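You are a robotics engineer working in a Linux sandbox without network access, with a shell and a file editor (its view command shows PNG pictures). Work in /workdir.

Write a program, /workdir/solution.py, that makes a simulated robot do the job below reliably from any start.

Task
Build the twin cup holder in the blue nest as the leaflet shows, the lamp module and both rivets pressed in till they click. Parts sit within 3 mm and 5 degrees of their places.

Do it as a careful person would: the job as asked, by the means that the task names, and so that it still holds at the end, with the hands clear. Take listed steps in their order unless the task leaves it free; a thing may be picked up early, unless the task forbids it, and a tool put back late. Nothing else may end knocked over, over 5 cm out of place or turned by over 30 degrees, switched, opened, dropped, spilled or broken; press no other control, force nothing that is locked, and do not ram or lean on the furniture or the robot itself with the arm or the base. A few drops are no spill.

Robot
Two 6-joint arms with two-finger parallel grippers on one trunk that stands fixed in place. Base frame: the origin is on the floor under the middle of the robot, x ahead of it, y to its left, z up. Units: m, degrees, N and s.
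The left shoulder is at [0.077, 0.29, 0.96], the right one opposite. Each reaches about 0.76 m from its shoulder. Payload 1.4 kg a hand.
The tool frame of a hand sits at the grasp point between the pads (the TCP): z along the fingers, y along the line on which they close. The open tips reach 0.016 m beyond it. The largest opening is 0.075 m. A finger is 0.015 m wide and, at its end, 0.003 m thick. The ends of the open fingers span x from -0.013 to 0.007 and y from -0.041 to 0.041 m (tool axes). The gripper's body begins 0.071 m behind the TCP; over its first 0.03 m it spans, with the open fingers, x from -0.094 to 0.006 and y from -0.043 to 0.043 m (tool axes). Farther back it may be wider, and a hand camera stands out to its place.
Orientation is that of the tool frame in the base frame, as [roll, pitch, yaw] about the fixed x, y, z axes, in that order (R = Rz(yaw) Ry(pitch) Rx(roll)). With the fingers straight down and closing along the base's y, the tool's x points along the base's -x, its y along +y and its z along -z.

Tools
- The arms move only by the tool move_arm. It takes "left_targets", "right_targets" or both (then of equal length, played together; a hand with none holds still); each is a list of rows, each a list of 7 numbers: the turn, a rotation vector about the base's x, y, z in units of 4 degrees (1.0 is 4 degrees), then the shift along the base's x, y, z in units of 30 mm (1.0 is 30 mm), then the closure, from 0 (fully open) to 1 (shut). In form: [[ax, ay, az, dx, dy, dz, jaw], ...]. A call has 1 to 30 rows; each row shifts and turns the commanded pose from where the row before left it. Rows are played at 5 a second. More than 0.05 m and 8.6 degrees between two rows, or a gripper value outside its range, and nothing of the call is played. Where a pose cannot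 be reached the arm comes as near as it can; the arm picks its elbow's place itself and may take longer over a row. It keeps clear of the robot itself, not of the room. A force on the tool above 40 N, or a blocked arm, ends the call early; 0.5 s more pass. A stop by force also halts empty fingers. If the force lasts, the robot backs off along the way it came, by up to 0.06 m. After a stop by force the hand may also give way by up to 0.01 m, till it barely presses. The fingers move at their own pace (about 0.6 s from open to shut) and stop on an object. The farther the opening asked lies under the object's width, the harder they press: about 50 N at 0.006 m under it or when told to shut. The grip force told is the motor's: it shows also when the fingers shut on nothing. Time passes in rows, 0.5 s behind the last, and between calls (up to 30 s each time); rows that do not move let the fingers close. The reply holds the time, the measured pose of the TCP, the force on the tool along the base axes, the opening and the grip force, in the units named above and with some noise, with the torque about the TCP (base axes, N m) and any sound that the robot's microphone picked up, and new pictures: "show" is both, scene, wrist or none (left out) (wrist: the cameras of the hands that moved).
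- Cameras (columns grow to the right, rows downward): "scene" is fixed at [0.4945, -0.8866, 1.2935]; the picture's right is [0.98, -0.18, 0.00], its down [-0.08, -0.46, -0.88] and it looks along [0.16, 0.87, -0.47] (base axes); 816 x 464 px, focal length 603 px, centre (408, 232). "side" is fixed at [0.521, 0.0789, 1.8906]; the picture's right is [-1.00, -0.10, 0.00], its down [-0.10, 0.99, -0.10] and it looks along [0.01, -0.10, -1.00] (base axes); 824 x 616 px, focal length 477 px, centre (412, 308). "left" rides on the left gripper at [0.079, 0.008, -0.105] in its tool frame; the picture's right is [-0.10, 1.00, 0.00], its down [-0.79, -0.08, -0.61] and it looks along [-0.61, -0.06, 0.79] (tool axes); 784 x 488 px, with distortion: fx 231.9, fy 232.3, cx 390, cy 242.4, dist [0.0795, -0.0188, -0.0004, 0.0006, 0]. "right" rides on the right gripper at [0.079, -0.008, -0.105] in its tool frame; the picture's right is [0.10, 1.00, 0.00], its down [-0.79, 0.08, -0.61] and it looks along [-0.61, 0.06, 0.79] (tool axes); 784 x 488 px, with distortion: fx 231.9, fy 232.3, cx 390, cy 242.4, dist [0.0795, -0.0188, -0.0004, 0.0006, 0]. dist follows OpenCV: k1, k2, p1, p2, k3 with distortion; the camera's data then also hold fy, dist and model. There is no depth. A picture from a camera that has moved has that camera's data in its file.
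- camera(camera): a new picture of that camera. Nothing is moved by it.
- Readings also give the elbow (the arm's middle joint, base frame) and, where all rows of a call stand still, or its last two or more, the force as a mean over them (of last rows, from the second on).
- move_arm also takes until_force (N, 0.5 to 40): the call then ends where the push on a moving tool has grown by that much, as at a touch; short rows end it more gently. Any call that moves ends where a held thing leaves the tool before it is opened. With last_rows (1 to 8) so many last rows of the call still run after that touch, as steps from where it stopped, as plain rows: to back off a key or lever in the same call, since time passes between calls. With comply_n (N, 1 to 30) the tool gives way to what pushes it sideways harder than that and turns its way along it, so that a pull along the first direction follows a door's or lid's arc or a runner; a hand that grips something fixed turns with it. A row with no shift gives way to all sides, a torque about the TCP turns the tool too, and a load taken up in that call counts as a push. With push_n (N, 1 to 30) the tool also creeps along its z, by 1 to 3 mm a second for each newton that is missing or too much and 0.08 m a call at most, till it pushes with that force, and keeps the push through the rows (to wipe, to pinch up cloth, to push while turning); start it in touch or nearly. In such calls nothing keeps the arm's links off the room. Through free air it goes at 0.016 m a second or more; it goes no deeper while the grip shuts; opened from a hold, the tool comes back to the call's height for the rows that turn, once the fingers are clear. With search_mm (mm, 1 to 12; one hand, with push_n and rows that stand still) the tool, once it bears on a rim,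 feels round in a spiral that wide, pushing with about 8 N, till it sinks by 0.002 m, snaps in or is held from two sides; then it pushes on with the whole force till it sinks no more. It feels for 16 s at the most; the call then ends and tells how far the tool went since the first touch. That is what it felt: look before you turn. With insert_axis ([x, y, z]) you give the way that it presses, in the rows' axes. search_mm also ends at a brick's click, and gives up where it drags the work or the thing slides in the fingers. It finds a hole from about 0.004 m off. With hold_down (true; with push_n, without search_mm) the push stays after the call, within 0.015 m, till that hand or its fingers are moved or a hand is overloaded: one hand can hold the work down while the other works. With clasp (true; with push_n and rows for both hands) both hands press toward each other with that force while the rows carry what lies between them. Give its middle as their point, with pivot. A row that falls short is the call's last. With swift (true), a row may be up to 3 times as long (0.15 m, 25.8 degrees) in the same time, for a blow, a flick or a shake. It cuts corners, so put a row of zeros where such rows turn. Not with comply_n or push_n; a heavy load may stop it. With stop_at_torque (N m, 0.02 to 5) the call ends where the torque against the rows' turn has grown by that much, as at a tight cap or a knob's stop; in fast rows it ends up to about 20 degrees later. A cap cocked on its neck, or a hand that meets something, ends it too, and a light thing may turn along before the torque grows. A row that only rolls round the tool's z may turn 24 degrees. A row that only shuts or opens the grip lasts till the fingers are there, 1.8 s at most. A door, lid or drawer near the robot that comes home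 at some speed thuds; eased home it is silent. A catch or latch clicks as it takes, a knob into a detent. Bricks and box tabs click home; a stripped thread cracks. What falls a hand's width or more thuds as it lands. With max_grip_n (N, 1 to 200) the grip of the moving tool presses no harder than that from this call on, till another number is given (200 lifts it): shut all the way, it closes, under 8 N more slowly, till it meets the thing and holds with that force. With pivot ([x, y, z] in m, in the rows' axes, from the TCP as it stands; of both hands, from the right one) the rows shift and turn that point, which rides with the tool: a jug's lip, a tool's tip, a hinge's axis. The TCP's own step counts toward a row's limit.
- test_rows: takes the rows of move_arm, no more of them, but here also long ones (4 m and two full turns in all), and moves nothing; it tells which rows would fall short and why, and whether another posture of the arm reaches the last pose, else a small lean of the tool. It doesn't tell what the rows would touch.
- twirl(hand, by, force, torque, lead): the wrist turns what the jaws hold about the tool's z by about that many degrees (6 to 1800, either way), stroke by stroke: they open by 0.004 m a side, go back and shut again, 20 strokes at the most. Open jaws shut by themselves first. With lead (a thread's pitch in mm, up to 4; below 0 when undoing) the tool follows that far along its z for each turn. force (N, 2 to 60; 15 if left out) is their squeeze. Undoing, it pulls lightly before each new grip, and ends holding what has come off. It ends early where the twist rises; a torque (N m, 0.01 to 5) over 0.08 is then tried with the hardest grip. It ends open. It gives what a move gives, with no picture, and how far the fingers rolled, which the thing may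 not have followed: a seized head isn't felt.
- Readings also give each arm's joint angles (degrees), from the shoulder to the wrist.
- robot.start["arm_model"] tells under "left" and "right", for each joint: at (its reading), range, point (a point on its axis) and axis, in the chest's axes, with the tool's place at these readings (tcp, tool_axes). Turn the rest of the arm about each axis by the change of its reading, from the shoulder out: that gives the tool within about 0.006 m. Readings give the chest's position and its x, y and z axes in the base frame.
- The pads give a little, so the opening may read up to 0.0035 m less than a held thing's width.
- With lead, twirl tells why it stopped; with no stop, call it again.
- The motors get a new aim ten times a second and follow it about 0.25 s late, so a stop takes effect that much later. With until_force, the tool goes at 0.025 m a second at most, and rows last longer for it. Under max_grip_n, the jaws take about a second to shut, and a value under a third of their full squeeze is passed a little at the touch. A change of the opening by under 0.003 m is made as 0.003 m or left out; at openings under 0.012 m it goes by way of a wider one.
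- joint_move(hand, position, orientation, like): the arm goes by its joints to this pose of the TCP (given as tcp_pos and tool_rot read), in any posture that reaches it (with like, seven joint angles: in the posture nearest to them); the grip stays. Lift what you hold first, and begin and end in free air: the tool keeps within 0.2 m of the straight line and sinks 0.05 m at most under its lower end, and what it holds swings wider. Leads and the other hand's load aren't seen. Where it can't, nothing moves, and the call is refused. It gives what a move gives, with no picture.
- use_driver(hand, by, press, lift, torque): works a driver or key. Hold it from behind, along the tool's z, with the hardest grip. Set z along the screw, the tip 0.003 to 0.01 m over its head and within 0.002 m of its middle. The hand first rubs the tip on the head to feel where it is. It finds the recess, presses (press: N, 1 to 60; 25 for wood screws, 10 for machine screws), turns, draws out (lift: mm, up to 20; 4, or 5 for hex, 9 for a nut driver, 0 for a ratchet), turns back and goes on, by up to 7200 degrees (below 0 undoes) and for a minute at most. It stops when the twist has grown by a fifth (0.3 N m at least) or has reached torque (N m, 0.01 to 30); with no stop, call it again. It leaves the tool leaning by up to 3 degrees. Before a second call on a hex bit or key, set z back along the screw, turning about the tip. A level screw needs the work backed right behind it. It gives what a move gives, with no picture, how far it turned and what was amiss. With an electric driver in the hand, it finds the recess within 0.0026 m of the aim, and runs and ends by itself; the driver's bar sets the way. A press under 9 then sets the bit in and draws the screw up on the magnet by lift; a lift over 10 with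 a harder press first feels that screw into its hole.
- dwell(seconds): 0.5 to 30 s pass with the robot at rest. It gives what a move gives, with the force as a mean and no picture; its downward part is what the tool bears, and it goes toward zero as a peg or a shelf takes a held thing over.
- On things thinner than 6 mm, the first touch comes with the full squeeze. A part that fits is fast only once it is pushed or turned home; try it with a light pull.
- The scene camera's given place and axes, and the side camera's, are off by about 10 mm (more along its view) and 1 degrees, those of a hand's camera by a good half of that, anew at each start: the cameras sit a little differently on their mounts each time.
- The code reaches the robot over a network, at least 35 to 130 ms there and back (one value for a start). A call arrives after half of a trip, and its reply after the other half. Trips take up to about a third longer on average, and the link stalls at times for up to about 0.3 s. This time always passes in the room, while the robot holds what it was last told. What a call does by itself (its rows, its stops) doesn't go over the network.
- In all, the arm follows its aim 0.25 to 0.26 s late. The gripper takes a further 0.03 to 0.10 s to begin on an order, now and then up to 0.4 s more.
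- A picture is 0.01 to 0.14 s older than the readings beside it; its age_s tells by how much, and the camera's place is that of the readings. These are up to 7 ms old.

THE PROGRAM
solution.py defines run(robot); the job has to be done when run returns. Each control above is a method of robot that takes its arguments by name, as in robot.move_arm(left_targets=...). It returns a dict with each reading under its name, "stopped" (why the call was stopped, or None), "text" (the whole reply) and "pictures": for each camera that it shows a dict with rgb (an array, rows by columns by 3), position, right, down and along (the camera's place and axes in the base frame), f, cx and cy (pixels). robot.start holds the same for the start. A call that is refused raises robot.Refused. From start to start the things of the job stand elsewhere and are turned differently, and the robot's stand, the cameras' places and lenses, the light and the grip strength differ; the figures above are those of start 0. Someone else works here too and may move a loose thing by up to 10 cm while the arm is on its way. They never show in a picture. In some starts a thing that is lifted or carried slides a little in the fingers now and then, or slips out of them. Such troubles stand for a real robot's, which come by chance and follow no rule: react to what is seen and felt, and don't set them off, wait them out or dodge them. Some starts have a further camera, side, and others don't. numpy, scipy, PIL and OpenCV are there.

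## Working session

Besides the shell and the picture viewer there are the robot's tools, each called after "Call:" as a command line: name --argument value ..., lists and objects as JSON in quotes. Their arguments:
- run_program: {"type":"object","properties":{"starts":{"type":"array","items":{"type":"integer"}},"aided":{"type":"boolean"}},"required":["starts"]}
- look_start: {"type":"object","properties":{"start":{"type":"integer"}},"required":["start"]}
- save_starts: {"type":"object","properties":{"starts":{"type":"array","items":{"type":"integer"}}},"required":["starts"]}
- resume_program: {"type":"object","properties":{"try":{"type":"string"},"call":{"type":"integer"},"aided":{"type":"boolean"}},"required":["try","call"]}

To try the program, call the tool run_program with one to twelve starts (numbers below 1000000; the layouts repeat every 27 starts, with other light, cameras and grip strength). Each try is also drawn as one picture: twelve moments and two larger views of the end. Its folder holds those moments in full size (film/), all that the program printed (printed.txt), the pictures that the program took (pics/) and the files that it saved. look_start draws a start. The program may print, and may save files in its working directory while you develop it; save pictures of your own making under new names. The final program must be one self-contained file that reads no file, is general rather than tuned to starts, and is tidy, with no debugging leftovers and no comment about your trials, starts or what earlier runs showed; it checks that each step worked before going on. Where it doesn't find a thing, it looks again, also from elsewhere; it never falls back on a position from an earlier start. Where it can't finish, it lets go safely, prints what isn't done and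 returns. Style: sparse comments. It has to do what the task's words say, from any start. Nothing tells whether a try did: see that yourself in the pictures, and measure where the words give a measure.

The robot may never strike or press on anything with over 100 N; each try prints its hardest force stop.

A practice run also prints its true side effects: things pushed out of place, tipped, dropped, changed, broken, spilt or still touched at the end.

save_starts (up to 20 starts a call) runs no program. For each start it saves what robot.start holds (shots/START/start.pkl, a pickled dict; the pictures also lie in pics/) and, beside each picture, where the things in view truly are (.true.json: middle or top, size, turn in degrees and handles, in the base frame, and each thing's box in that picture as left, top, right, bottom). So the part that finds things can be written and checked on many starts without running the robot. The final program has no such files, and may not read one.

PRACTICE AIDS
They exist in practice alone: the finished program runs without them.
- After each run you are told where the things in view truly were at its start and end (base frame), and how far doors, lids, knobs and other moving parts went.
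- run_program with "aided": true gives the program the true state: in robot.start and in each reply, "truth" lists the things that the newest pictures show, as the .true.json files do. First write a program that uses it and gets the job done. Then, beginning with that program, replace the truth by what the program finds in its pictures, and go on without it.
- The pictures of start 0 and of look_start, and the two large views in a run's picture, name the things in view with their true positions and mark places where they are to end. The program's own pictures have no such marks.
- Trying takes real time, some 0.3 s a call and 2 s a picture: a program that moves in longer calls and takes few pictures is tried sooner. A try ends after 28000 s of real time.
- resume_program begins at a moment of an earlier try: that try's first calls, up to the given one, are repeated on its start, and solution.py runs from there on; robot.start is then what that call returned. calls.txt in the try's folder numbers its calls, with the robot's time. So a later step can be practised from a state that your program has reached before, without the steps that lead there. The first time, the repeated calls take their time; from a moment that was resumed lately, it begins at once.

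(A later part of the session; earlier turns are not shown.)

```bash
cd /workdir && cat src/a_*.py src/b_*.py
```

```text
"""Builds the twin cup holder: parts are found by fitting their shapes to the hand cameras' pictures."""
import cv2
import numpy as np
from scipy.spatial import ConvexHull
from scipy.spatial.transform import Rotation

MM = 1e-3
DEG = np.pi / 180


def pose(p=(0, 0, 0), turn=(0, 0, 0)):
    """4x4 pose from a place and a rotation vector in radians."""
    T = np.eye(4)
    T[:3, :3] = Rotation.from_rotvec(turn).as_matrix()
    T[:3, 3] = p
    return T


def place(x=0.0, y=0.0, z=0.0, yaw=0.0):
    """Upright pose from millimetres and degrees."""
    return pose(np.array([x, y, z]) * MM, (0, 0, yaw * DEG))


def inv(T):
    out = np.eye(4)
    out[:3, :3] = T[:3, :3].T
    out[:3, 3] = -T[:3, :3].T @ T[:3, 3]
    return out


def raised(T, height):
    return place(z=height) @ T


def apply(T, points):
    return np.asarray(points) @ T[:3, :3].T + T[:3, 3]


def turn_of(R):
    return Rotation.from_matrix(R[:3, :3]).as_rotvec()


def twist(T):
    return np.r_[T[:3, 3], turn_of(T)]


def yaw_of(T):
    return np.arctan2(T[1, 0], T[0, 0]) / DEG


def lean_of(T):
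    return np.arccos(np.clip(T[2, 2], -1, 1)) / DEG


def adjoint(T):
    R = T[:3, :3]
    return np.block([[R, np.cross(T[:3, 3], R.T).T], [np.zeros((3, 3)), R]])


def norm(v):
    return np.linalg.norm(v, axis=-1)


def unit(v):
    return v / np.maximum(norm(v), 1e-12)[..., None]


def spread(shift, turn):
    """Covariance of a pose from standard deviations in millimetres and degrees."""
    return np.diag(np.r_[np.broadcast_to(shift, 3) * MM, np.broadcast_to(turn, 3) * DEG] ** 2)


class Mesh:
    """Coloured triangles of a part, entered in millimetres."""

    def __init__(self):
        self.V, self.F, self.colour, self.at = np.zeros((0, 3)), [], [], np.eye(4)

    def add(self, points, faces, colour):
        self.F += [[i + len(self.V) for i in f] for f in faces]
        self.colour += [colour] * len(faces)
        self.V = np.vstack([self.V, apply(self.at, np.asarray(points, float) * MM)])

    def hull(self, points, colour):
        points = np.asarray(points, float)
        hull = ConvexHull(points)
        a, b, c = points[hull.simplices].transpose(1, 0, 2)
        flipped = (np.cross(b - a, c - a) * hull.equations[:, :3]).sum(1) < 0
        self.add(points, [f[::-1] if k else f for f, k in zip(hull.simplices, flipped)], colour)

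    def block(self, levels, colour):
        """Convex solid through rectangles (x0, x1, y0, y1, z)."""
        self.hull([(x, y, z) for x0, x1, y0, y1, z in levels for x in (x0, x1) for y in (y0, y1)], colour)

    def box(self, x0, x1, y0, y1, z0, z1, colour):
        self.block([(x0, x1, y0, y1, z0), (x0, x1, y0, y1, z1)], colour)

    def loft(self, rings, colour, closed=True):
        """Skin over counter-clockwise rings, listed up the outside and down the inside."""
        m, n = len(rings), len(rings[0])
        faces = []
        for k in range(m):
            for i in range(n if closed else n - 1):
                a, b, c, d = k * n + i, k * n + (i + 1) % n, (k + 1) % m * n + (i + 1) % n, (k + 1) % m * n + i
                faces += [(a, b, c), (a, c, d)]
        if not closed:
            for k in range(1, m - 1):
                faces += [(0, k * n, k * n + n), (n - 1, k * n + 2 * n - 1, k * n + n - 1)]
        self.add(np.vstack(rings), faces, colour)

    def lathe(self, profile, colour, x=0.0, y=0.0, n=20, arc=None):
        a = np.arange(n) * 2 * np.pi / n if arc is None else np.linspace(arc[0], arc[1], n) * DEG
        self.loft([np.c_[x + r * np.cos(a), y + r * np.sin(a), np.full(n, z)] for r, z in profile],
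                  colour, arc is None)

    def done(self):
        """Finds the face normals, and the edges with the normals on either side."""
        F, colour = np.array(self.F), np.array(self.colour, float)
        a, b, c = self.V[F].transpose(1, 0, 2)
        N = np.cross(b - a, c - a)
        keep = norm(N) > 1e-11
        self.F, self.colour, self.N = F[keep], colour[keep], unit(N[keep])
        sides = {}
        for k, f in enumerate(self.F):
            for i in range(3):
                sides.setdefault((min(f[i - 1], f[i]), max(f[i - 1], f[i])), []).append(k)
        edges = np.array([(*e, *ks) for e, ks in sides.items() if len(ks) == 2])
        bend = (self.N[edges[:, 2]] * self.N[edges[:, 3]]).sum(1)
        self.edges, self.sharp = edges[bend < 0.9999], bend[bend < 0.9999] < 0.88
        return self


class Node:
    """A frame that rides on its parent and may have a shape."""

    def __init__(self, name, parent=None, local=None, mesh=None):
        self.name, self.parent, self.mesh = name, parent, mesh
        self.local = np.eye(4) if local is None else local

    @property
    def T(self):
        return self.local if self.parent is None else self.parent.T @ self.local

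    def lineage(self):
        return [self] + ([] if self.parent is None else self.parent.lineage())

    def pose_in(self, other):
        return inv(other.T) @ self.T

    def hang_on(self, parent):
        self.local = self.T if parent is None else self.pose_in(parent)
        self.parent = parent


# Shapes in millimetres: x points away from the robot, y along the holder, z up from the face a part rests on.
TABLE_Z = 0.74
TRAY_TOP, TRAY_FRONT, TRAY_BACK, TRAY_SIDE = 22, -252, 64, 130
NEST_X, NEST_Y, NEST_TOP, RECESS_R, RECESS_Z = 62, 125, 18, 43.1, 8
WELL_Y, WELL_R, WALL_R, FLOOR_Z, RIM_Z = 56, 39.1, 42.65, 4, 57.8
POCKET_R, POCKET_Z, POCKET_ANGLES = 48.4, 24, (90, 210, 330)
BOSS_X, POST_Z, PLATE_THICK = 38, 68, 8

WOOD, WALL, TRAY, BLUE = (185, 150, 112), (100, 90, 80), (118, 124, 113), (45, 85, 160)
BLACK, GREY, WHITE, RUBBER = (40, 40, 41), (148, 143, 141), (222, 215, 210), (94, 91, 90)
ORANGE, GREEN, STEEL = (175, 68, 34), (64, 134, 76), (64, 60, 56)


def rounded(x0, x1, y0, y1, r):
    a = np.linspace(0, 90, 5) * DEG
    corners = ((x1 - r, y1 - r), (x0 + r, y1 - r), (x0 + r, y0 + r), (x1 - r, y0 + r))
    return [(x + r * np.cos(b), y + r * np.sin(b)) for k, (x, y) in enumerate(corners) for b in a + k * np.pi / 2]


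def twin_slab(half_x, half_y, corner, levels, hole, colour):
    """Slab with a hole of the given (radius, z) profile at each well."""
    a = np.linspace(0, 90, 7) * DEG
    side = [(half_x, y) for y in np.linspace(0, half_y - corner, 8)[:-1]]
    side += list(zip(half_x - corner + corner * np.cos(a), half_y - corner + corner * np.sin(a)))
    edge = np.array([(x, 0) for x in np.linspace(-half_x, half_x, 12)[1:-1]] + side
                    + [(x, half_y) for x in np.linspace(half_x - corner, corner - half_x, 8)[1:-1]]
                    + [(-x, y) for x, y in side[::-1]])
    b = np.arctan2(-WELL_Y, edge[0, 0]) + np.arange(len(edge)) * 2 * np.pi / len(edge)
    mesh = Mesh()
    for yaw in (0, 180):
        mesh.at = place(yaw=yaw)
        mesh.loft([np.c_[edge, np.full(len(b), z)] for z in levels]
                  + [np.c_[r * np.cos(b), WELL_Y + r * np.sin(b), np.full(len(b), z)] for r, z in hole], colour)
    return mesh


def tray_mesh():
    mesh = Mesh()
    mesh.hull([(x, y, z) for x, y in rounded(TRAY_FRONT, TRAY_BACK, -TRAY_SIDE, TRAY_SIDE, 6)
               for z in (-TRAY_TOP, 0)], TRAY)
    for y in (-42, -6):
        mesh.box(-179, -89, y - 2.5, y + 2.5, 0, 7, TRAY)
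    return mesh.done()


def nest_mesh():
    hole = [(RECESS_R + 1.5, NEST_TOP), (RECESS_R, NEST_TOP - 1.5), (RECESS_R, RECESS_Z), (0, RECESS_Z), (0, 2)]
    return twin_slab(NEST_X, NEST_Y, 0.01, (2, NEST_TOP), hole, BLUE).done()


def housing_mesh():
    mesh = Mesh()
    for yaw in (0, 180):
        for angle in POCKET_ANGLES:
            mesh.at = place(yaw=yaw) @ place(y=WELL_Y, yaw=angle)
            mesh.lathe([(WALL_R, 30), (WALL_R, RIM_Z), (WELL_R, RIM_Z), (WELL_R, 30)], BLACK, n=11, arc=(9.5, 110.5))
            mesh.box(54.1, 56.9, -13.4, 13.4, POCKET_Z - 2, RIM_Z, BLACK)
            mesh.box(WELL_R + 1, 56.9, -13.4, 13.4, POCKET_Z - 2, POCKET_Z, BLACK)
            for s in (-1, 1):
                mesh.box(WELL_R - 0.5, 56.9, s * 10.6, s * 13.4, POCKET_Z - 2, RIM_Z, BLACK)
        mesh.at = place(yaw=yaw)
        mesh.lathe([(0, 0), (WALL_R, 0), (WALL_R, 30), (WELL_R, 30), (WELL_R, FLOOR_Z), (0, FLOOR_Z)],
                   BLACK, y=WELL_Y, n=36)
        mesh.box(9.35, 47, -13.9, 13.9, 40, RIM_Z, BLACK)
        mesh.box(-9.35, 9.35, 5.33, 13.9, 40, RIM_Z, BLACK)
        mesh.lathe([(6.85, RIM_Z), (6.85, POST_Z), (3.2, POST_Z), (3.2, RIM_Z)], BLACK, x=BOSS_X, n=14)
        for x in (-43, 43):
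            mesh.lathe([(0, 30), (4.9, 30), (4.9, POST_Z), (0, POST_Z)], BLACK, x=x, y=97.1, n=12)
        mesh.lathe([(0, POST_Z), (2.4, POST_Z), (2.4, 71.5), (1.2, 73), (0, 73)], BLACK, x=-43, y=97.1, n=10)
    mesh.box(-9.35, 9.35, -5.33, 5.33, 40, 45, BLACK)
    return mesh.done()


def mat_mesh(squash=1.0):
    mesh = Mesh()
    mesh.at = np.diag([1, squash, 1, 1])
    mesh.lathe([(0, 0), (37.5, 0), (37.5, 4.1), (0, 4.1)], RUBBER, n=48)
    mesh.box(20.3, 24.7, -7.5, 7.5, 4.1, 23.4, RUBBER)
    return mesh.done()


def finger_mesh():
    mesh = Mesh()
    mesh.block([(-3.5, 3.5, -8.4, 8.4, 0), (-5, 5, -10, 10, 1.6), (-5, 5, -10, 10, 42.5), (-3.5, 3.5, -8.4, 8.4, 44.1)],
               GREY)
    mesh.hull([(-x, y, z) for y in (-5.4, 5.4) for x, z in ((5, 8), (17.1, 21.7), (9.2, 32), (5, 32))], ORANGE)
    return mesh.done()


def lamp_mesh():
    mesh = Mesh()
    mesh.box(-13.85, 13.85, -8.8, 8.8, 0, 9.4, GREEN)
    mesh.block([(-7.5, 7.5, -3.5, 3.5, -12), (-8.8, 8.8, -4.8, 4.8, -10.5), (-8.8, 8.8, -4.8, 4.8, 0)], BLACK)
    return mesh.done()


def ring_mesh():
    mesh = Mesh()
    mesh.lathe([(42.65, 0), (42.65, 8.8), (39, 8.8), (39, 0)], WHITE, n=48)
    return mesh.done()


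def plate_mesh():
    hole = [(40.6, PLATE_THICK), (39.5, PLATE_THICK - 1.1), (39.5, 0)]
    mesh = twin_slab(61, 119, 20.4, (0, PLATE_THICK), hole, WHITE)
    for x in (-BOSS_X, BOSS_X):
        mesh.lathe([(0, PLATE_THICK), (4.6, PLATE_THICK), (4.6, PLATE_THICK + 0.05), (0, PLATE_THICK + 0.05)],
                   STEEL, x=x, n=14)
    return mesh.done()


def rivet_mesh():
    mesh = Mesh()
    mesh.lathe([(0, -18), (1.8, -18), (3, -16), (3, 0), (8, 0), (8, 9.1), (6.9, 10.2), (0, 10.2)], BLACK)
    return mesh.done()


def jaw_mesh(side):
    """One finger of a gripper in tool axes, its pad at y = 0."""
    sections = ((-60, -66, 3.5, 26.4), (-48.7, -56.8, 3.16, 23.2), (-33.7, -43, 2.29, 16.95), (-17.7, -29.5, 1.27, 10),
                (-5.7, -23.8, 0.56, 6.38), (4.3, -14.6, 0.05, 4.85), (16, -4.6, 0.1, 2.75))
    rings = [np.array([(back, inner, z), (6.4, inner, z), (6.4, outer, z), (back, inner + 1, z)])[::side] * [1, side, 1]
             for z, back, inner, outer in sections]
    mesh = Mesh()
    mesh.loft([np.tile(rings[0].mean(0), (4, 1))] + rings + [np.tile(rings[-1].mean(0), (4, 1))], STEEL)
    return mesh.done()


def palm_mesh():
    mesh = Mesh()
    mesh.box(-94, 9, -66, 66, -190, -50, STEEL)
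    return mesh.done()
```

```bash
cd /workdir && cat src/c_vision.py
```

```text
class View:
    """One picture with its lens; `node` is the frame of its camera."""

    def __init__(self, picture, node):
        self.node = node
        self.rgb = picture["rgb"]
        self.image = cv2.GaussianBlur(self.rgb.astype(np.float32), (0, 0), 0.6)
        self.f = np.array([picture["f"], picture.get("fy", picture["f"])], float)
        self.centre = np.array([picture["cx"], picture["cy"]], float) - 0.5
        self.dist = np.array(picture.get("dist", np.zeros(5)), float)
        self.size = np.array(self.rgb.shape[1::-1])

    def project(self, X):
        """Pixels of points in the camera's frame; far off for those outside the view."""
        x, y = np.moveaxis(X[..., :2] / np.maximum(X[..., 2:], 1e-4), -1, 0)
        k1, k2, p1, p2, k3 = self.dist
        r2 = np.minimum(x * x + y * y, 4.5)
        s = 1 + r2 * (k1 + r2 * (k2 + r2 * k3))
        return np.stack([x * s + 2 * p1 * x * y * (r2 < 4.5) + p2 * (r2 + 2 * x * x) * (r2 < 4.5),
                         y * s + 2 * p2 * x * y * (r2 < 4.5) + p1 * (r2 + 2 * y * y) * (r2 < 4.5)],
                        -1) * self.f + self.centre

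    def slope(self, X):
        """Change of the pixel with the point, as (points, 2, 3)."""
        uv = self.project(X)
        return np.stack([(self.project(X + e) - uv) * 1e6 for e in np.eye(3) * 1e-6], -1)

    def rays(self, uv):
        K = np.array([[self.f[0], 0, self.centre[0]], [0, self.f[1], self.centre[1]], [0, 0, 1]])
        flat = cv2.undistortPoints(np.asarray(uv, float).reshape(-1, 1, 2), K, self.dist)[:, 0]
        return np.c_[flat, np.ones(len(flat))]

    def inside(self, uv, margin=3):
        return ((uv > margin) & (uv < self.size - 1 - margin)).all(-1)

    def colours(self, uv):
        uv = uv.astype(np.float32)
        return cv2.remap(self.image, uv[..., 0], uv[..., 1], cv2.INTER_CUBIC, borderMode=cv2.BORDER_REPLICATE)


class Caster:
    """Casts a camera's rays at the modelled bodies."""

    def __init__(self, view, bodies):
        self.camera = view.node.T
        corners, colours, owners = [], [], []
        for k, body in enumerate(bodies):
            mesh, T = body.mesh, body.T
            tri = apply(inv(self.camera) @ T, mesh.V)[mesh.F]
            front = (np.linalg.det(tri) < -1e-15) & (tri[:, :, 2].max(1) > 0.005)
            light = 0.36 + 0.64 * np.clip(mesh.N[front] @ T[2, :3], -0.2, 1)
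            corners.append(tri[front])
            colours.append(mesh.colour[front] * light[:, None])
            owners.append(np.full(front.sum(), k))
        tri, self.colour, self.owner = np.vstack(corners), np.vstack(colours), np.concatenate(owners)
        self.solve = np.linalg.inv(tri.transpose(0, 2, 1))
        flat = tri[:, :, :2] / np.maximum(tri[:, :, 2:], 1e-4)
        behind = (tri[:, :, 2].min(1) < 0.005)[:, None]
        self.low, self.high = np.where(behind, -9, flat.min(1)), np.where(behind, 9, flat.max(1))

    def __call__(self, rays):
        """Depth, expected colour and body index (-1 for none) along each ray."""
        rays = rays / rays[:, 2:]
        nearness, face = np.zeros(len(rays)), np.full(len(rays), -1)
        cell = np.floor(rays[:, :2] * 6).astype(int) @ [1000, 1]
        for c in np.unique(cell):
            i = np.flatnonzero(cell == c)
            near = np.flatnonzero(((self.low <= rays[i, :2].max(0)) & (self.high >= rays[i, :2].min(0))).all(1))
            if len(near):
                a, b, c = (rays[i] @ self.solve[near, k].T for k in range(3))
                w = (a + b + c) * ((a >= 0) & (b >= 0) & (c >= 0))
                nearness[i] = w.max(1)
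                face[i] = np.where(nearness[i] > 0, near[w.argmax(1)], -1)
        way = rays @ self.camera[:3, :3].T
        reach = (TABLE_Z - self.camera[2, 3]) / np.minimum(way[:, 2], -1e-6)
        colour = np.where((reach * norm(way) < 2.0)[:, None], WOOD, WALL).astype(float)
        face[(nearness * reach < 1) & (reach > 0)] = -1
        colour[face >= 0] = self.colour[face[face >= 0]]
        return 1 / np.maximum(nearness, 1e-3), colour, np.where(face >= 0, self.owner[face], -1)


class Outline:
    """Points on the visible edges of the wanted bodies, with the colours expected on both sides."""

    def __init__(self, view, bodies, wanted, gap=3.0):
        self.view, self.bodies = view, wanted
        to_camera = inv(view.node.T)
        found = []
        for k, body in enumerate(wanted):
            mesh, T = body.mesh, to_camera @ body.T
            V, N = apply(T, mesh.V), mesh.N @ T[:3, :3].T
            a, b, f, g = mesh.edges.T
            one, two = (N[f] * V[a]).sum(1) < 0, (N[g] * V[a]).sum(1) < 0
            use = np.flatnonzero((one != two) | (one & mesh.sharp))
            a, b = a[use], b[use]
            span = norm(np.cross(unit(V[a]), unit(V[b]))) + 2.0 * ((V[a] * V[b]).sum(1) < 0)
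            count = np.floor(span * view.f[0] * 1.2 / gap + 0.6).astype(int)
            edge = np.repeat(np.arange(len(a)), count)
            t = ((np.arange(len(edge)) - np.repeat(np.cumsum(count) - count, count) + 0.5) / count[edge])[:, None]
            a, b = a[edge], b[edge]
            found.append(np.c_[V[a] * (1 - t) + V[b] * t, unit(V[b] - V[a]), mesh.V[a] * (1 - t) + mesh.V[b] * t,
                               np.full(len(a), k), a, b, t])
        found = np.vstack(found)
        found = found[(found[:, 2] > 0.015) & view.inside(view.project(found[:, :3]))]
        cast = Caster(view, bodies)
        found = found[cast(found[:, :3])[0] > found[:, 2] - 0.4 * MM]
        X = found[:, :3]
        slope = view.slope(X)
        along = unit(np.einsum("nij,nj->ni", slope, found[:, 3:6]))
        normal = np.c_[-along[:, 1], along[:, 0]]
        step = np.c_[np.linalg.solve(slope[:, :, :2], normal[:, :, None])[:, :, 0], np.zeros(len(X))]
        far_a, near_a, near_b, far_b = np.split(cast(np.vstack([X + s * step for s in (-2.2, -0.6, 0.6, 2.2)]))[1], 4)
        contrast = norm(near_b - near_a)
        crowded = (norm(far_a - near_a) + norm(far_b - near_b)) / np.maximum(contrast, 1)
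        keep = contrast > 0.2 * np.maximum(norm(near_a), norm(near_b))
        self.point, self.body, self.source = found[keep, 6:9], found[keep, 9].astype(int), found[keep, 10:]
        self.normal, self.before, self.after = normal[keep], near_a[keep], near_b[keep]
        self.trust = 1 / (1 + 2 * crowded[keep] ** 2)

    def world(self):
        T = np.array([body.T for body in self.bodies])[self.body]
        return np.einsum("nij,nj->ni", T[:, :3, :3], self.point) + T[:, :3, 3]

    def pixels(self):
        return self.view.project(apply(inv(self.view.node.T), self.world()))

    def response(self, offsets):
        """How well each offset along the normals looks like the expected edge (0 to 1), and the gradient there."""
        line = self.pixels()[:, None] + self.normal[:, None] * offsets[None, :, None]
        side = (self.normal[:, ::-1] * [0.7, -0.7])[:, None]
        profile = (self.view.colours(line + side) + self.view.colours(line - side)) / 2
        n = max(1, int(round(1.5 / (offsets[1] - offsets[0]))))
        padded = np.pad(profile, ((0, 0), (n, n), (0, 0)), mode="edge")
        before, after = padded[:, :-2 * n], padded[:, 2 * n:]
        expected = unit(self.after - self.before)[:, None]
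        rise = ((after - before) * expected).sum(-1)
        level = np.maximum(norm(after), norm(before)) + 12
        wanted = norm(self.after - self.before) / (np.maximum(norm(self.after), norm(self.before)) + 12)
        strength = np.clip(rise / level / (0.5 * wanted[:, None]), 0, 1)
        hue = sum(norm(seen / (norm(seen)[..., None] + 25) - (due / (norm(due)[:, None] + 25))[:, None]
                       * (norm(seen) / (norm(seen) + 25) * (norm(due)[:, None] + 25) / norm(due)[:, None])[..., None])
                  ** 2 for seen, due in ((before, self.before), (after, self.after)))
        gradient = np.gradient((profile * expected).sum(-1), axis=1)
        self.lit = np.clip((level.max(1) - 37) / 50, 0.1, 1)
        return strength * (rise / (norm(after - before) + 1)).clip(0) ** 2 / (1 + hue / 0.04), gradient

    def match(self, reach):
        """Looks along the normals for the edges; sets where each was seen and its weight."""
        if not len(self.point):
            self.seen, self.quality, self.lit = np.zeros((0, 2)), np.zeros(0), np.zeros(0)
            return
        offsets = np.arange(-reach - 2, reach + 2.01, 0.5)
        score, g = self.response(offsets)
        peak = np.zeros(g.shape, bool)
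        peak[:, 1:-1] = (g[:, 1:-1] > g[:, :-2]) & (g[:, 1:-1] >= g[:, 2:])
        score = score * (peak & (np.abs(offsets) <= reach))
        rows = np.arange(len(g))
        best = (score * np.exp(-(offsets / reach) ** 2)).argmax(1).clip(1, len(offsets) - 2)
        a, b, c = g[rows, best - 1], g[rows, best], g[rows, best + 1]
        offset = offsets[best] + 0.25 * ((a - c) / np.minimum(a - 2 * b + c, -1e-6)).clip(-1, 1)
        self.seen = self.pixels() + self.normal * offset[:, None]
        self.quality = np.where(score[rows, best] > 0.15, score[rows, best], 0)

    def residual(self):
        return ((self.seen - self.pixels()) * self.normal).sum(1)

    def normal_equations(self, scale):
        """Information matrix and gradient for the twists of the bodies, each in its own frame."""
        camera, r = self.view.node.T, self.residual()
        push = np.einsum("ni,nij->nj", self.normal, self.view.slope(apply(inv(camera), self.world()))) @ camera[:3, :3].T
        weight = self.quality * self.trust / (1 + (r / scale) ** 2) ** 2 / (1 + 0.3 * scale ** 2)
        H, g = np.zeros((6 * len(self.bodies),) * 2), np.zeros(6 * len(self.bodies))
        for k, body in enumerate(self.bodies):
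            mine, slot = self.body == k, slice(6 * k, 6 * k + 6)
            along = push[mine] @ body.T[:3, :3]
            J = np.c_[along, np.cross(self.point[mine], along)]
            H[slot, slot], g[slot] = J.T @ (J * weight[mine, None]), J.T @ (weight * r)[mine]
        return H, g

    def agreement(self, *bodies):
        """Count of the bodies' expected edge points, and the share of them that was seen in place."""
        mine = np.isin(self.body, [k for k, body in enumerate(self.bodies) if body in bodies])
        hit, weight = (self.quality > 0.2) & (np.abs(self.residual()) < 1.0), self.trust * self.lit
        return weight[mine].sum(), weight[mine & hit].sum() / (weight[mine].sum() + 2)


class Belief:
    """Joint Gaussian estimate of all uncertain frames: joint offsets, camera mounts, trays and parts."""

    def __init__(self):
        self.slots, self.cov, self.bodies = {}, np.zeros((0, 0)), []

    def node(self, name, parent=None, local=None, cov=None, mesh=None):
        node = Node(name, parent, local, mesh)
        if mesh is not None:
            self.bodies.append(node)
        if cov is not None:
            self.slots[node] = slice(len(self.cov), len(self.cov) + 6)
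            self.cov = np.pad(self.cov, (0, 6))
            self.loosen(node, cov)
        return node

    def loosen(self, node, cov):
        self.cov[self.slots[node], self.slots[node]] += cov

    def reset(self, node, cov):
        self.cov[self.slots[node]] = self.cov[:, self.slots[node]] = 0
        self.loosen(node, cov)

    def state(self):
        return [node.local for node in self.slots], self.cov.copy()

    def restore(self, state):
        for node, local in zip(self.slots, state[0]):
            node.local = local
        self.cov = state[1].copy()

    def lever(self, body, camera):
        """How the body's pose, as the camera sees it, changes with the state."""
        A, to_body = np.zeros((6, len(self.cov))), inv(body.T)
        for sign, frame in ((1, body), (-1, camera)):
            for node in frame.lineage():
                if node in self.slots:
                    A[:, self.slots[node]] += sign * adjoint(to_body @ node.T)
        return A

    def fuse(self, view, wanted, reaches=(8, 5, 3, 2, 1.5), prior=None):
        """Corrects the estimate till the wanted bodies' outlines lie on the picture's edges."""
        means, drawn = (prior or self.state())[0], None
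        for reach in reaches:
            if drawn is None or (len(drawn) and np.percentile(norm(outline.pixels() - drawn), 95) > 1.5):
                outline = Outline(view, self.bodies, wanted)
                drawn = outline.pixels()
            outline.match(reach)
            A = np.vstack([self.lever(body, view.node) for body in wanted])
            gain, shift = self.cov @ A.T, np.concatenate([twist(inv(m) @ n.local) for n, m in zip(self.slots, means)])
            for _ in range(3):
                H, g = outline.normal_equations(0.3 * reach)
                mix = np.linalg.inv(np.eye(len(H)) + H @ A @ gain)
                shift = gain @ mix @ (g + H @ A @ shift)
                for (node, slot), mean in zip(self.slots.items(), means):
                    node.local = mean @ pose(shift[slot][:3], shift[slot][3:])
        self.cov = self.cov - gain @ mix @ H @ gain.T
        self.cov = (self.cov + self.cov.T) / 2
        return outline

    def sweep(self, view, wanted, node, trials, blur=2, count=1):
        """The node's most promising distinct poses among trial moves in its own frame."""
        outline = Outline(view, self.bodies, wanted, gap=4.0)
        if len(outline.point) < 8:
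            return []
        use = slice(None, None, len(outline.point) // 250 + 1)
        X, normal, trust = outline.world()[use].astype(np.float32), outline.normal[use], outline.trust[use]
        expected = unit(outline.after - outline.before)[use].astype(np.float32)
        moves = node.T @ trials @ inv(node.T)
        moves = inv(view.node.T) @ (np.linalg.inv(moves) if node in view.node.lineage() else moves)
        soft, scores, marks = cv2.GaussianBlur(view.image, (0, 0), blur), [], []
        for some in np.array_split(moves.astype(np.float32), len(moves) // 1000 + 1):
            uv = view.project(X @ some[:, :3, :3].transpose(0, 2, 1) + some[:, None, :3, 3])
            before, after = (cv2.remap(soft, (uv + s * normal).astype(np.float32), None, cv2.INTER_LINEAR)
                             for s in (-blur, blur))
            rise = ((after - before) * expected).sum(-1)
            fit = np.tanh(4 * rise / (np.maximum(norm(after), norm(before)) + 20)) * np.abs(rise) / (norm(after - before) + 1)
            scores.append((fit * view.inside(uv)) @ trust)
            marks.append(uv[:, ::len(X) // 8])
        scores, marks, found = np.concatenate(scores), np.concatenate(marks), []
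        for _ in range(count):
            found.append(node.local @ trials[scores.argmax()])
            scores[norm(marks - marks[scores.argmax()]).mean(1) < 4 * blur] = -np.inf
        return found

    def best_fit(self, view, wanted, node, slack, sweeps, enough=0.58, reaches=(8, 6, 4, 3, 2, 1.5)):
        """Fits from the estimate as it stands and, till enough edges agree, from swept poses of the node."""
        prior = self.state()
        outline = self.fuse(view, wanted, reaches, prior)
        best = outline.agreement(*wanted)[1], outline, self.state()
        for trials, blur, count in sweeps:
            self.restore(prior)
            for local in self.sweep(view, wanted, node, trials, blur, count) if best[0] < enough else []:
                if best[0] < enough:
                    self.restore(prior)
                    self.loosen(node, slack)
                    node.local = local
                    outline = self.fuse(view, wanted, (4 * blur, 6, 4, 3, 2, 1.5), prior)
                    best = max(best, (outline.agreement(*wanted)[1] - 0.05, outline, self.state()), key=lambda fit: fit[0])
        self.restore(best[2])
        return best[1]


def grid(**axes):
    """Trial poses over the named axes (x, y, z in mm; roll, pitch, yaw in degrees), each as (limit, step)."""
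    values = [np.arange(-axes[k][0], axes[k][0] + 1e-6, axes[k][1]) if k in axes else [0.0]
              for k in ("x", "y", "z", "roll", "pitch", "yaw")]
    values = np.stack(np.meshgrid(*values), -1).reshape(-1, 6)
    trials = np.tile(np.eye(4), (len(values), 1, 1))
    trials[:, :3, :3], trials[:, :3, 3] = Rotation.from_rotvec(values[:, 3:] * DEG).as_matrix(), values[:, :3] * MM
    return trials
```

```bash
cd /workdir && cat src/d_arm.py src/e_cell.py
```

```text
PAD = np.array([0, 0, 11]) * MM
# The joints stick, so every fine pose is approached with each joint running the same way.
SENSE = np.array([1, 1, 1, -1, 1, 1])
RUN_UP = np.array([1.8, 1.0, 1.6, 1.2, 2.0, 2.2])
LAG = np.array([0.27, 0.65, 0.45, 0.67, 0.51, 0.59])
STIFFNESS = np.array([80, 80, 80, 10, 10, 10]) * DEG
CLEAR_Z = 0.85


def tool_pose(point, azimuth, tilt):
    """Tool pose with the pads at the point (mm), the fingers leaning by tilt towards the azimuth."""
    return place(*point, azimuth) @ pose(turn=(0, np.pi - tilt * DEG, 0)) @ pose(-PAD)


def wobble(shift, turn):
    """Covariance of a tool whose wrist is off by these millimetres and degrees."""
    lever = adjoint(place(z=-240))
    return lever @ spread(shift, turn) @ lever.T + spread(0, turn / 2)


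def spin(angles):
    T = np.tile(np.eye(4), (len(angles), 1, 1))
    T[:, 0, 0] = T[:, 1, 1] = np.cos(angles * DEG)
    T[:, 1, 0] = np.sin(angles * DEG)
    T[:, 0, 1] = -T[:, 1, 0]
    return T


class Hand:
    """One arm: its kinematics with their learnt errors, and the rows waiting to be played."""

    def __init__(self, name, start, belief):
        self.name, self.belief, self.side = name, belief, 1 if name == "left" else -1
        model, chest = start["arm_model"][name], np.array(start["chest position"])
        self.joints = np.flatnonzero(norm(np.array(model["axis"])) > 0.5)
        self.zero, self.range = np.array(model["at"])[self.joints], np.array(model["range"])[self.joints]
        frames = [pose(chest + model["point"][k], Rotation.align_vectors([model["axis"][k]], [[0, 0, 1]])[0].as_rotvec())
                  for k in self.joints]
        frames.append(pose(chest + model["tcp"], turn_of(np.array(model["tool_axes"]).T)))
        self.links = [inv(a) @ b for a, b in zip([np.eye(4)] + frames, frames)]
        self.bones, self.errors = [Node("bone")], []
        for _ in self.joints:
            self.errors.append(belief.node("joint", self.bones[-1], cov=spread(0.3, (0.05, 0.05, 2.0))))
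            self.bones.append(Node("bone", self.errors[-1]))
        self.tool = belief.node("tool", self.bones[-1], cov=spread(1, 0.2))
        self.grip = belief.node("grip", self.tool, pose(PAD), spread(0, 0))
        self.jaws = [belief.node("jaw", self.tool, mesh=jaw_mesh(s)) for s in (1, -1)]
        belief.node("palm", self.tool, mesh=palm_mesh())
        self.read(start)
        picture = start["pictures"][name]
        mount = pose(picture["position"], turn_of(np.array([picture[k] for k in ("right", "down", "along")]).T))
        self.camera = belief.node("camera", self.tool, inv(self.reading) @ mount, spread(5, 0.4))
        self.aim, self.last, self.lead = self.reading, self.q, SENSE * LAG
        self.rows, self.closure, self.goal, self.arrived = [], 1 - self.gap / 75, None, True
        self.held, self.held_share, self.idle_lead, self.picked_at = None, 0, self.lead, None

    def read(self, reply):
        self.reading = pose(reply[self.name + "_tcp_pos"],
                            Rotation.from_euler("xyz", reply[self.name + "_tool_rot"], degrees=True).as_rotvec())
        self.q = self.solve([self.reading], np.array(reply[self.name + "_joint angles"])[self.joints], True)[0][0]
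        self.gap, self.force = reply[self.name + "_finger_gap"] / MM, np.array(reply[self.name + "_ft_force"])
        for bone, turn, link in zip(self.bones, spin(np.r_[0, self.q - self.zero]), self.links):
            bone.local = turn @ link
        for jaw, s in zip(self.jaws, (1, -1)):
            jaw.local = place(y=s * self.gap / 2)

    def forward(self, q, as_read=False):
        """Tool poses and Jacobians for rows of joint readings: the true ones, or those the robot would tell."""
        links = self.links if as_read else [a @ e.local for a, e in zip(self.links, self.errors + [self.tool])]
        T, frames = np.tile(links[0], (len(q), 1, 1)), []
        for angles, link in zip((q - self.zero).T, links[1:]):
            frames.append(T)
            T = T @ spin(angles) @ link
        axes, points = (np.stack([F[:, :3, k] for F in frames], -1) for k in (2, 3))
        return T, np.concatenate([np.cross(axes, T[:, :3, 3:] - points, axis=1), axes], 1)

    def solve(self, poses, seed=(0, 40, 80, 30, 90, 0), as_read=False):
        """Joint readings for the tool poses, and how far (m) each stays off."""
        poses, weight = np.array(poses), np.array([1, 1, 1, 0.2, 0.2, 0.2])
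        q = np.zeros((len(poses), 6)) + seed
        low = np.maximum(self.range[:, 0], [-180, -180, 20, -180, -180, -180])
        for _ in range(40):
            T, J = self.forward(q, as_read)
            turn = Rotation.from_matrix(poses[:, :3, :3] @ T[:, :3, :3].transpose(0, 2, 1)).as_rotvec()
            error, J = np.c_[poses[:, :3, 3] - T[:, :3, 3], turn] * weight, J * weight[:, None]
            if norm(error).max() < 2e-6:
                break
            across = J.transpose(0, 2, 1)
            step = np.linalg.solve(across @ J + 1e-5 * np.eye(6), across @ error[:, :, None])[:, :, 0] / DEG
            q = np.clip(q + step / np.maximum(1, np.abs(step).max(1) / 20)[:, None], low, self.range[:, 1])
        return q, norm(error)

    def room(self, poses):
        """Degrees left to the nearest joint limit or to a stretched elbow at each pose."""
        q, off = self.solve(poses)
        room = np.minimum(q - self.range[:, 0], self.range[:, 1] - q).min(1)
        return np.minimum(room, (q[:, 2] - 34) / 1.5) - off / MM

    def queue(self, joints):
        for q, T in zip(joints, self.forward(np.array(joints), True)[0]):
            turn, shift = turn_of(T @ inv(self.aim)) / (4 * DEG), (T[:3, 3] - self.aim[:3, 3]) / (30 * MM)
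            parts = int(max(norm(turn) / 2.1, norm(shift) / 1.6)) + 1
            self.rows += [[*map(float, np.r_[turn, shift] / parts), float(self.closure)]] * parts
            self.aim, self.last = T, q

    def pause(self, rows=1):
        self.queue([self.last] * rows)

    def open_to(self, gap):
        self.closure = np.clip(1 - gap / 75, 0, 1)

    def steps(self, a, b, step):
        return int(max(norm(b[:3, 3] - a[:3, 3]) / (step * MM), norm(turn_of(b @ inv(a))) / (7.5 * DEG))) + 1

    def slide(self, goal, step=15):
        """Straight move from the commanded pose."""
        here = self.forward([self.last - self.lead])[0][0]
        shift, turn = goal[:3, 3] - here[:3, 3], turn_of(goal @ inv(here))
        path = [pose(here[:3, 3] + t * shift, t * turn) @ pose(turn=turn_of(here))
                for t in np.linspace(0, 1, self.steps(here, goal, step) + 1)[1:]]
        self.queue(self.solve(path, self.last)[0] + self.lead)

    def hang(self):
        """How far the fingers or what they hold reach below the tool point."""
        if self.held is None:
            return 0.02
        return max(0.02, self.tool.T[2, 3] - apply(self.held.T, self.held.mesh.V)[:, 2].min())

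    def travel(self, goal, floor=CLEAR_Z):
        """Goes up, across above the floor and down to the goal."""
        self.tool.local, self.goal, self.arrived = np.eye(4), None, True
        laden = self.held is not None and np.ptp(self.held.mesh.V[:, 1]) > 0.2
        self.belief.reset(self.tool, wobble(1.5, 1.0 if laden else 0.45))
        level = floor + self.hang()
        here = self.forward([self.last - self.lead])[0][0]
        if here[2, 3] < level:
            self.slide(raised(here, (level - here[2, 3]) / MM), 22)
            self.pause()
        over = raised(goal, max(0, level - goal[2, 3]) / MM)
        a, b = self.last - self.lead, self.solve([over])[0][0]
        count = max(self.steps(here, over, 40), int(np.abs(b - a).max() / 9) + 1)
        seeds = a + np.linspace(0, 1, count + 1)[1:, None] * (b - a)
        path = self.forward(seeds)[0]
        path[:, 2, 3] = np.maximum(path[:, 2, 3], level)
        self.queue(self.solve(path, seeds)[0] + self.lead)
        if over[2, 3] > goal[2, 3] + 5 * MM:
            self.pause()
            self.slide(goal, 25)

    def settle(self, goal, height=22):
        """Comes down on the goal from above, the joints run up so that their lag is known."""
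        heights = np.array([1, 1, 0.85, 0.6, 0.33, 0.14, 0.04, 0]) * height
        run_up = np.array([1, 1, 0.55, 0.22, 0.06, 0, 0, 0])[:, None] * RUN_UP * SENSE
        q = self.solve([raised(goal, h) for h in heights], self.last)[0]
        self.queue(q + self.lead - run_up)
        self.goal = q[-1]

    def plunge(self, goal, rows=4):
        """Goes straight down from a settled pose."""
        height = (self.tool.T[2, 3] - goal[2, 3]) / MM
        heights = height * (1 - np.linspace(0, 1, max(rows, int(height / 8)) + 1)[1:]) ** 1.3
        self.queue(self.solve([raised(goal, h) for h in heights], self.q)[0] + self.lead)
        self.goal = None

    def rise(self, height):
        """Goes straight up, the joints that turn back first taking up their lag."""
        heights = np.r_[0, 2, 5, np.arange(10, height, 10), height]
        q = self.solve([raised(self.tool.T, h) for h in heights], self.q)[0]
        lead = self.lead + LAG * (np.tanh(q[3] - q[0]) - SENSE)
        self.queue(q + lead)

    def strain(self, q, force, point=PAD):
        """How far the joints must be sent beyond q to push with this force at a point of the tool."""
        (T,), (J,) = self.forward([q])
        return J.T @ np.r_[force, np.cross(T[:3, :3] @ point, force)] / STIFFNESS

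    def bear(self, q, force, rows=3):
        """Aims at the joint readings q while pushing with a force."""
        self.queue(np.linspace(self.last, q + self.lead - SENSE * LAG + self.strain(q, force), rows + 1)[1:])

    def learn(self):
        """Takes what the last approach fell short by into the lead."""
        if self.goal is not None:
            miss = norm((self.forward([self.goal])[0][0] - self.tool.T)[:3, 3]) / MM
            self.lead = np.clip(self.lead + (self.goal - self.q) * np.clip(0.3 + miss / 8, 0.4, 0.9), -5, 5)
        self.goal = None

    def resync(self):
        self.rows, self.aim, self.last, self.goal = [], self.reading, self.q, None


class GiveUp(Exception):
    """The job cannot be finished."""


class Lost(Exception):
    """A thing is not where it was thought to be."""


class Blocked(Exception):
    """A move through free air ended early."""


def on_table(shift, turn):
    return spread((shift, shift, 0), (0, 0, turn))


HAND_SWEEPS = (grid(x=(14, 2), y=(14, 2), z=(15, 3)), 2, 2), (grid(x=(32, 4), y=(32, 4), z=(28, 4)), 3, 3)
GRIP_SWEEPS = (grid(x=(10.5, 1.5), z=(10.5, 1.5), pitch=(24, 3)), 2, 3),
NEAR, WIDE = (7, 5, 3, 2, 1.5), (12, 9, 6, 4, 3, 2, 1.5)


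class Cell:
    """The robot together with what it knows of the table."""

    def __init__(self, robot):
        self.robot, self.belief, self.clicks = robot, Belief(), 0
        self.hands = [Hand(name, robot.start, self.belief) for name in ("left", "right")]
        self.nest = self.belief.node("nest", None, place(z=-500), spread(0, 0), nest_mesh())
        self.trays, self.kits = {}, {}
        for hand in self.hands:
            tray = self.trays[hand] = self.belief.node("tray", None, place(z=-500), spread(0, 0), tray_mesh())
            kit = [("mat", mat_mesh(), -134, 87, 0), ("ring", ring_mesh(), -134, -24, 7),
                   ("rivet", rivet_mesh(), -134, -110, 0)]
            kit += [("finger", finger_mesh(), -220, y, -10.3) for y in (-20, 35, 90)]
            kit += ([("housing", housing_mesh(), 0, 0, 0)] if hand.side > 0 else
                    [("plate", plate_mesh(), 0, 0, 7), ("lamp", lamp_mesh(), -220, -85, 0)])
            self.kits[hand] = [self.belief.node(name, tray, place(*at), spread((0.5, 0.5, 0.2), (0.3, 0.3, 1)), mesh)
                               for name, mesh, *at in kit]

    def parts(self, name):
        return [body for body in self.belief.bodies if body.name == name]

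    def around(self, base):
        """The base and all that stands on it."""
        return [body for body in self.belief.bodies if base in body.lineage()]

    def play(self, show="none", touching=False):
        """Plays the waiting rows of both hands together; returns the last reply."""
        moving, reply = [hand for hand in self.hands if hand.rows], None
        while any(hand.rows for hand in moving):
            count, targets = min(30, max(len(hand.rows) for hand in moving)), {}
            for hand in moving:
                still = [[0.0] * 6 + [float(hand.closure)]] * count
                targets[hand.name + "_targets"], hand.rows = (hand.rows + still)[:count], hand.rows[count:]
            reply = self.robot.move_arm(**targets, show="none" if any(hand.rows for hand in moving) else show)
            self.clicks += "snap" in reply["text"]
            cut_short = reply["stopped"] or "out of reach" in reply["text"]
            for hand in self.hands:
                hand.read(reply)
                if cut_short:
                    hand.resync()
            if cut_short and not touching:
                raise Blocked()
        for hand in moving:
            hand.learn()
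        return reply

    def anchor(self, hand):
        """Restates the commanded pose outright, since rows only add to it."""
        self.play()
        angles = np.zeros(7)
        angles[hand.joints] = hand.q
        turn = Rotation.from_matrix(hand.aim[:3, :3]).as_euler("xyz", degrees=True)
        try:
            hand.read(self.robot.joint_move(hand=hand.name, position=hand.aim[:3, 3].tolist(),
                                            orientation=turn.tolist(), like=angles.tolist()))
            hand.lead = SENSE * LAG
        except self.robot.Refused:
            say('anchor refused')
            pass

    def picture(self, hand):
        """Plays what is waiting and takes a picture with this hand's camera."""
        if any(other.rows for other in self.hands if other is not hand):
            self.play()
        if not hand.rows:
            hand.pause()
        reply = self.play("wrist")
        self.belief.loosen(hand.tool, wobble(0.4, 0.08))
        return View(reply["pictures"][hand.name], hand.camera)

    def fit_held(self, hand, view):
        """Sees how the held part sits in the fingers, where it may have slid."""
        self.belief.loosen(hand.grip, spread((0.4, 0.02, 0.4), (0.1, 0.8, 0.1)))
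        outline = self.belief.best_fit(view, [hand.held], hand.grip, spread((4, 0.3, 4), (1, 10, 1)), GRIP_SWEEPS,
                                       0.8 * hand.held_share, (4, 3, 2, 1.5))
        hand.held_share = outline.agreement(hand.held)[1]

    def fit_scene(self, hand, view, bodies):
        """Sees where the hand stands among the bodies; returns their outline."""
        arrived, hand.arrived = hand.arrived, False
        return self.belief.best_fit(view, bodies, hand.tool, wobble(5, 0.5), HAND_SWEEPS, 0.65 if arrived else 0.5,
                                    WIDE if arrived else NEAR)

    def look(self, hand, thing):
        """Takes a picture and fits what is held, and the thing with all that stands round it."""
        view, bodies = self.picture(hand), self.around(thing.lineage()[-1])
        if hand.held is not None:
            self.fit_held(hand, view)
        state = self.belief.state()
        outline = self.fit_scene(hand, view, bodies)
        if outline.agreement(*bodies)[1] < 0.35:
            self.belief.restore(state)
            raise Lost(thing)
        return outline

    def spots(self, view, mask, height):
        """Where the mask's patches lie on a level plane, with their pixel counts."""
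        _, _, stats, centres = cv2.connectedComponentsWithStats(mask.astype(np.uint8))
        camera = view.node.T
        rays = view.rays(centres) @ camera[:3, :3].T
        points = camera[:3, 3] + rays * ((height - camera[2, 3]) / np.minimum(rays[:, 2:], -1e-3))
        keep = (points[:, 0] > 0.2) & (points[:, 0] < 0.82) & (stats[:, 4] >= 6) & (np.arange(len(points)) > 0)
        return points[keep] / MM, stats[keep, 4]

    def find_camera(self, hand, view):
        """Finds how the camera sits on the hand from the fingers in its picture."""
        state, sweep = self.belief.state(), (grid(x=(15, 1.5), y=(16.5, 1.5), z=(15, 3)), 2, 2)
        outline = self.belief.best_fit(view, hand.jaws, hand.camera, spread(0, 0), [sweep], 0.8, NEAR)
        if outline.agreement(*hand.jaws)[1] > 0.55:
            return True
        self.belief.restore(state)
        return False

    def find_tray(self, hand, view):
        """Finds the hand's tray by its row of three orange noses."""
        red, green, blue = view.image.transpose(2, 0, 1)
        noses, _ = self.spots(view, (red > 1.7 * green + 8) & (red > 2.2 * blue + 8), 0.776)
        noses, tray, state = noses[noses[:, 1] * hand.side > 0], self.trays[hand], self.belief.state()
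        for a in noses:
            for b in noses:
                span, middle = b - a, (a + b) / 2
                if 85 < span[1] < 140 and abs(span[0]) < 45 and norm(noses - middle).min() < 9:
                    yaw = np.arctan2(-span[0], span[1]) / DEG
                    tray.local = place(*middle[:2], TABLE_Z / MM + TRAY_TOP, yaw) @ place(231, -35)
                    self.belief.reset(tray, on_table(80, 10))
                    outline = self.belief.fuse(view, self.around(tray), (10, 14, 14, 10, 8, 5, 3, 2, 1.5))
                    if outline.agreement(*self.around(tray))[1] > 0.55:
                        return True
                    self.belief.restore(state)
        return False

    def find_nest(self, view):
        """Finds the blue nest, with whatever stands in it."""
        red, green, blue = view.image.transpose(2, 0, 1)
        patches, areas = self.spots(view, (blue > 1.6 * red + 8) & (blue > 1.15 * green), TABLE_Z + NEST_TOP * MM)
        near = np.abs(patches[:, 1]) < 300
        if not near.any() or areas[near].max() < 150:
            return False
        state, bodies = self.belief.state(), self.around(self.nest)
        self.nest.local = place(*patches[near][areas[near].argmax(), :2], TABLE_Z / MM, yaw_of(self.nest.T))
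        self.belief.reset(self.nest, on_table(60, 15))
        sweep = grid(x=(70, 5), y=(90, 5), yaw=(32, 4)), 3, 3
        if self.belief.best_fit(view, bodies, self.nest, spread(0, 0), [sweep], 0.7).agreement(*bodies)[1] > 0.45:
            return True
        self.belief.restore(state)
        return False

    def survey(self):
        """Finds the camera mounts, both trays and the nest, from further viewpoints where one is missed."""
        mounted, trays, nest_seen = set(), set(), False
        views = ((340, 230, 1010, 0, 20, 75), (400, 150, 960, -25, 35, 20), (380, 300, 980, 10, 15, 60),
                 (330, 120, 1000, -15, 25, 40), (420, 220, 950, -10, 25, 75), (300, 260, 960, 0, 10, 50))
        for k, (x, y, z, azimuth, tilt, gap) in enumerate(views):
            if k >= 2 and nest_seen and len(trays) == 2:
                return
            for hand in self.hands:
                hand.open_to(gap)
                hand.travel(tool_pose((x, hand.side * y, z), hand.side * azimuth, tilt))
                hand.pause(2)
            self.play(touching=True)
            for hand in self.hands:
                view = self.picture(hand)
                if hand in mounted:
                    self.belief.fuse(view, hand.jaws, (2, 1.5))
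                elif self.find_camera(hand, view):
                    mounted.add(hand)
                else:
                    continue
                if hand in trays:
                    self.fit_scene(hand, view, self.around(self.trays[hand]))
                elif self.find_tray(hand, view):
                    trays.add(hand)
                if k >= 1 and hand in trays:
                    nest_seen = self.find_nest(view) or nest_seen
        if not nest_seen or len(trays) < 2:
            raise GiveUp("the nest and both trays were not found")
```

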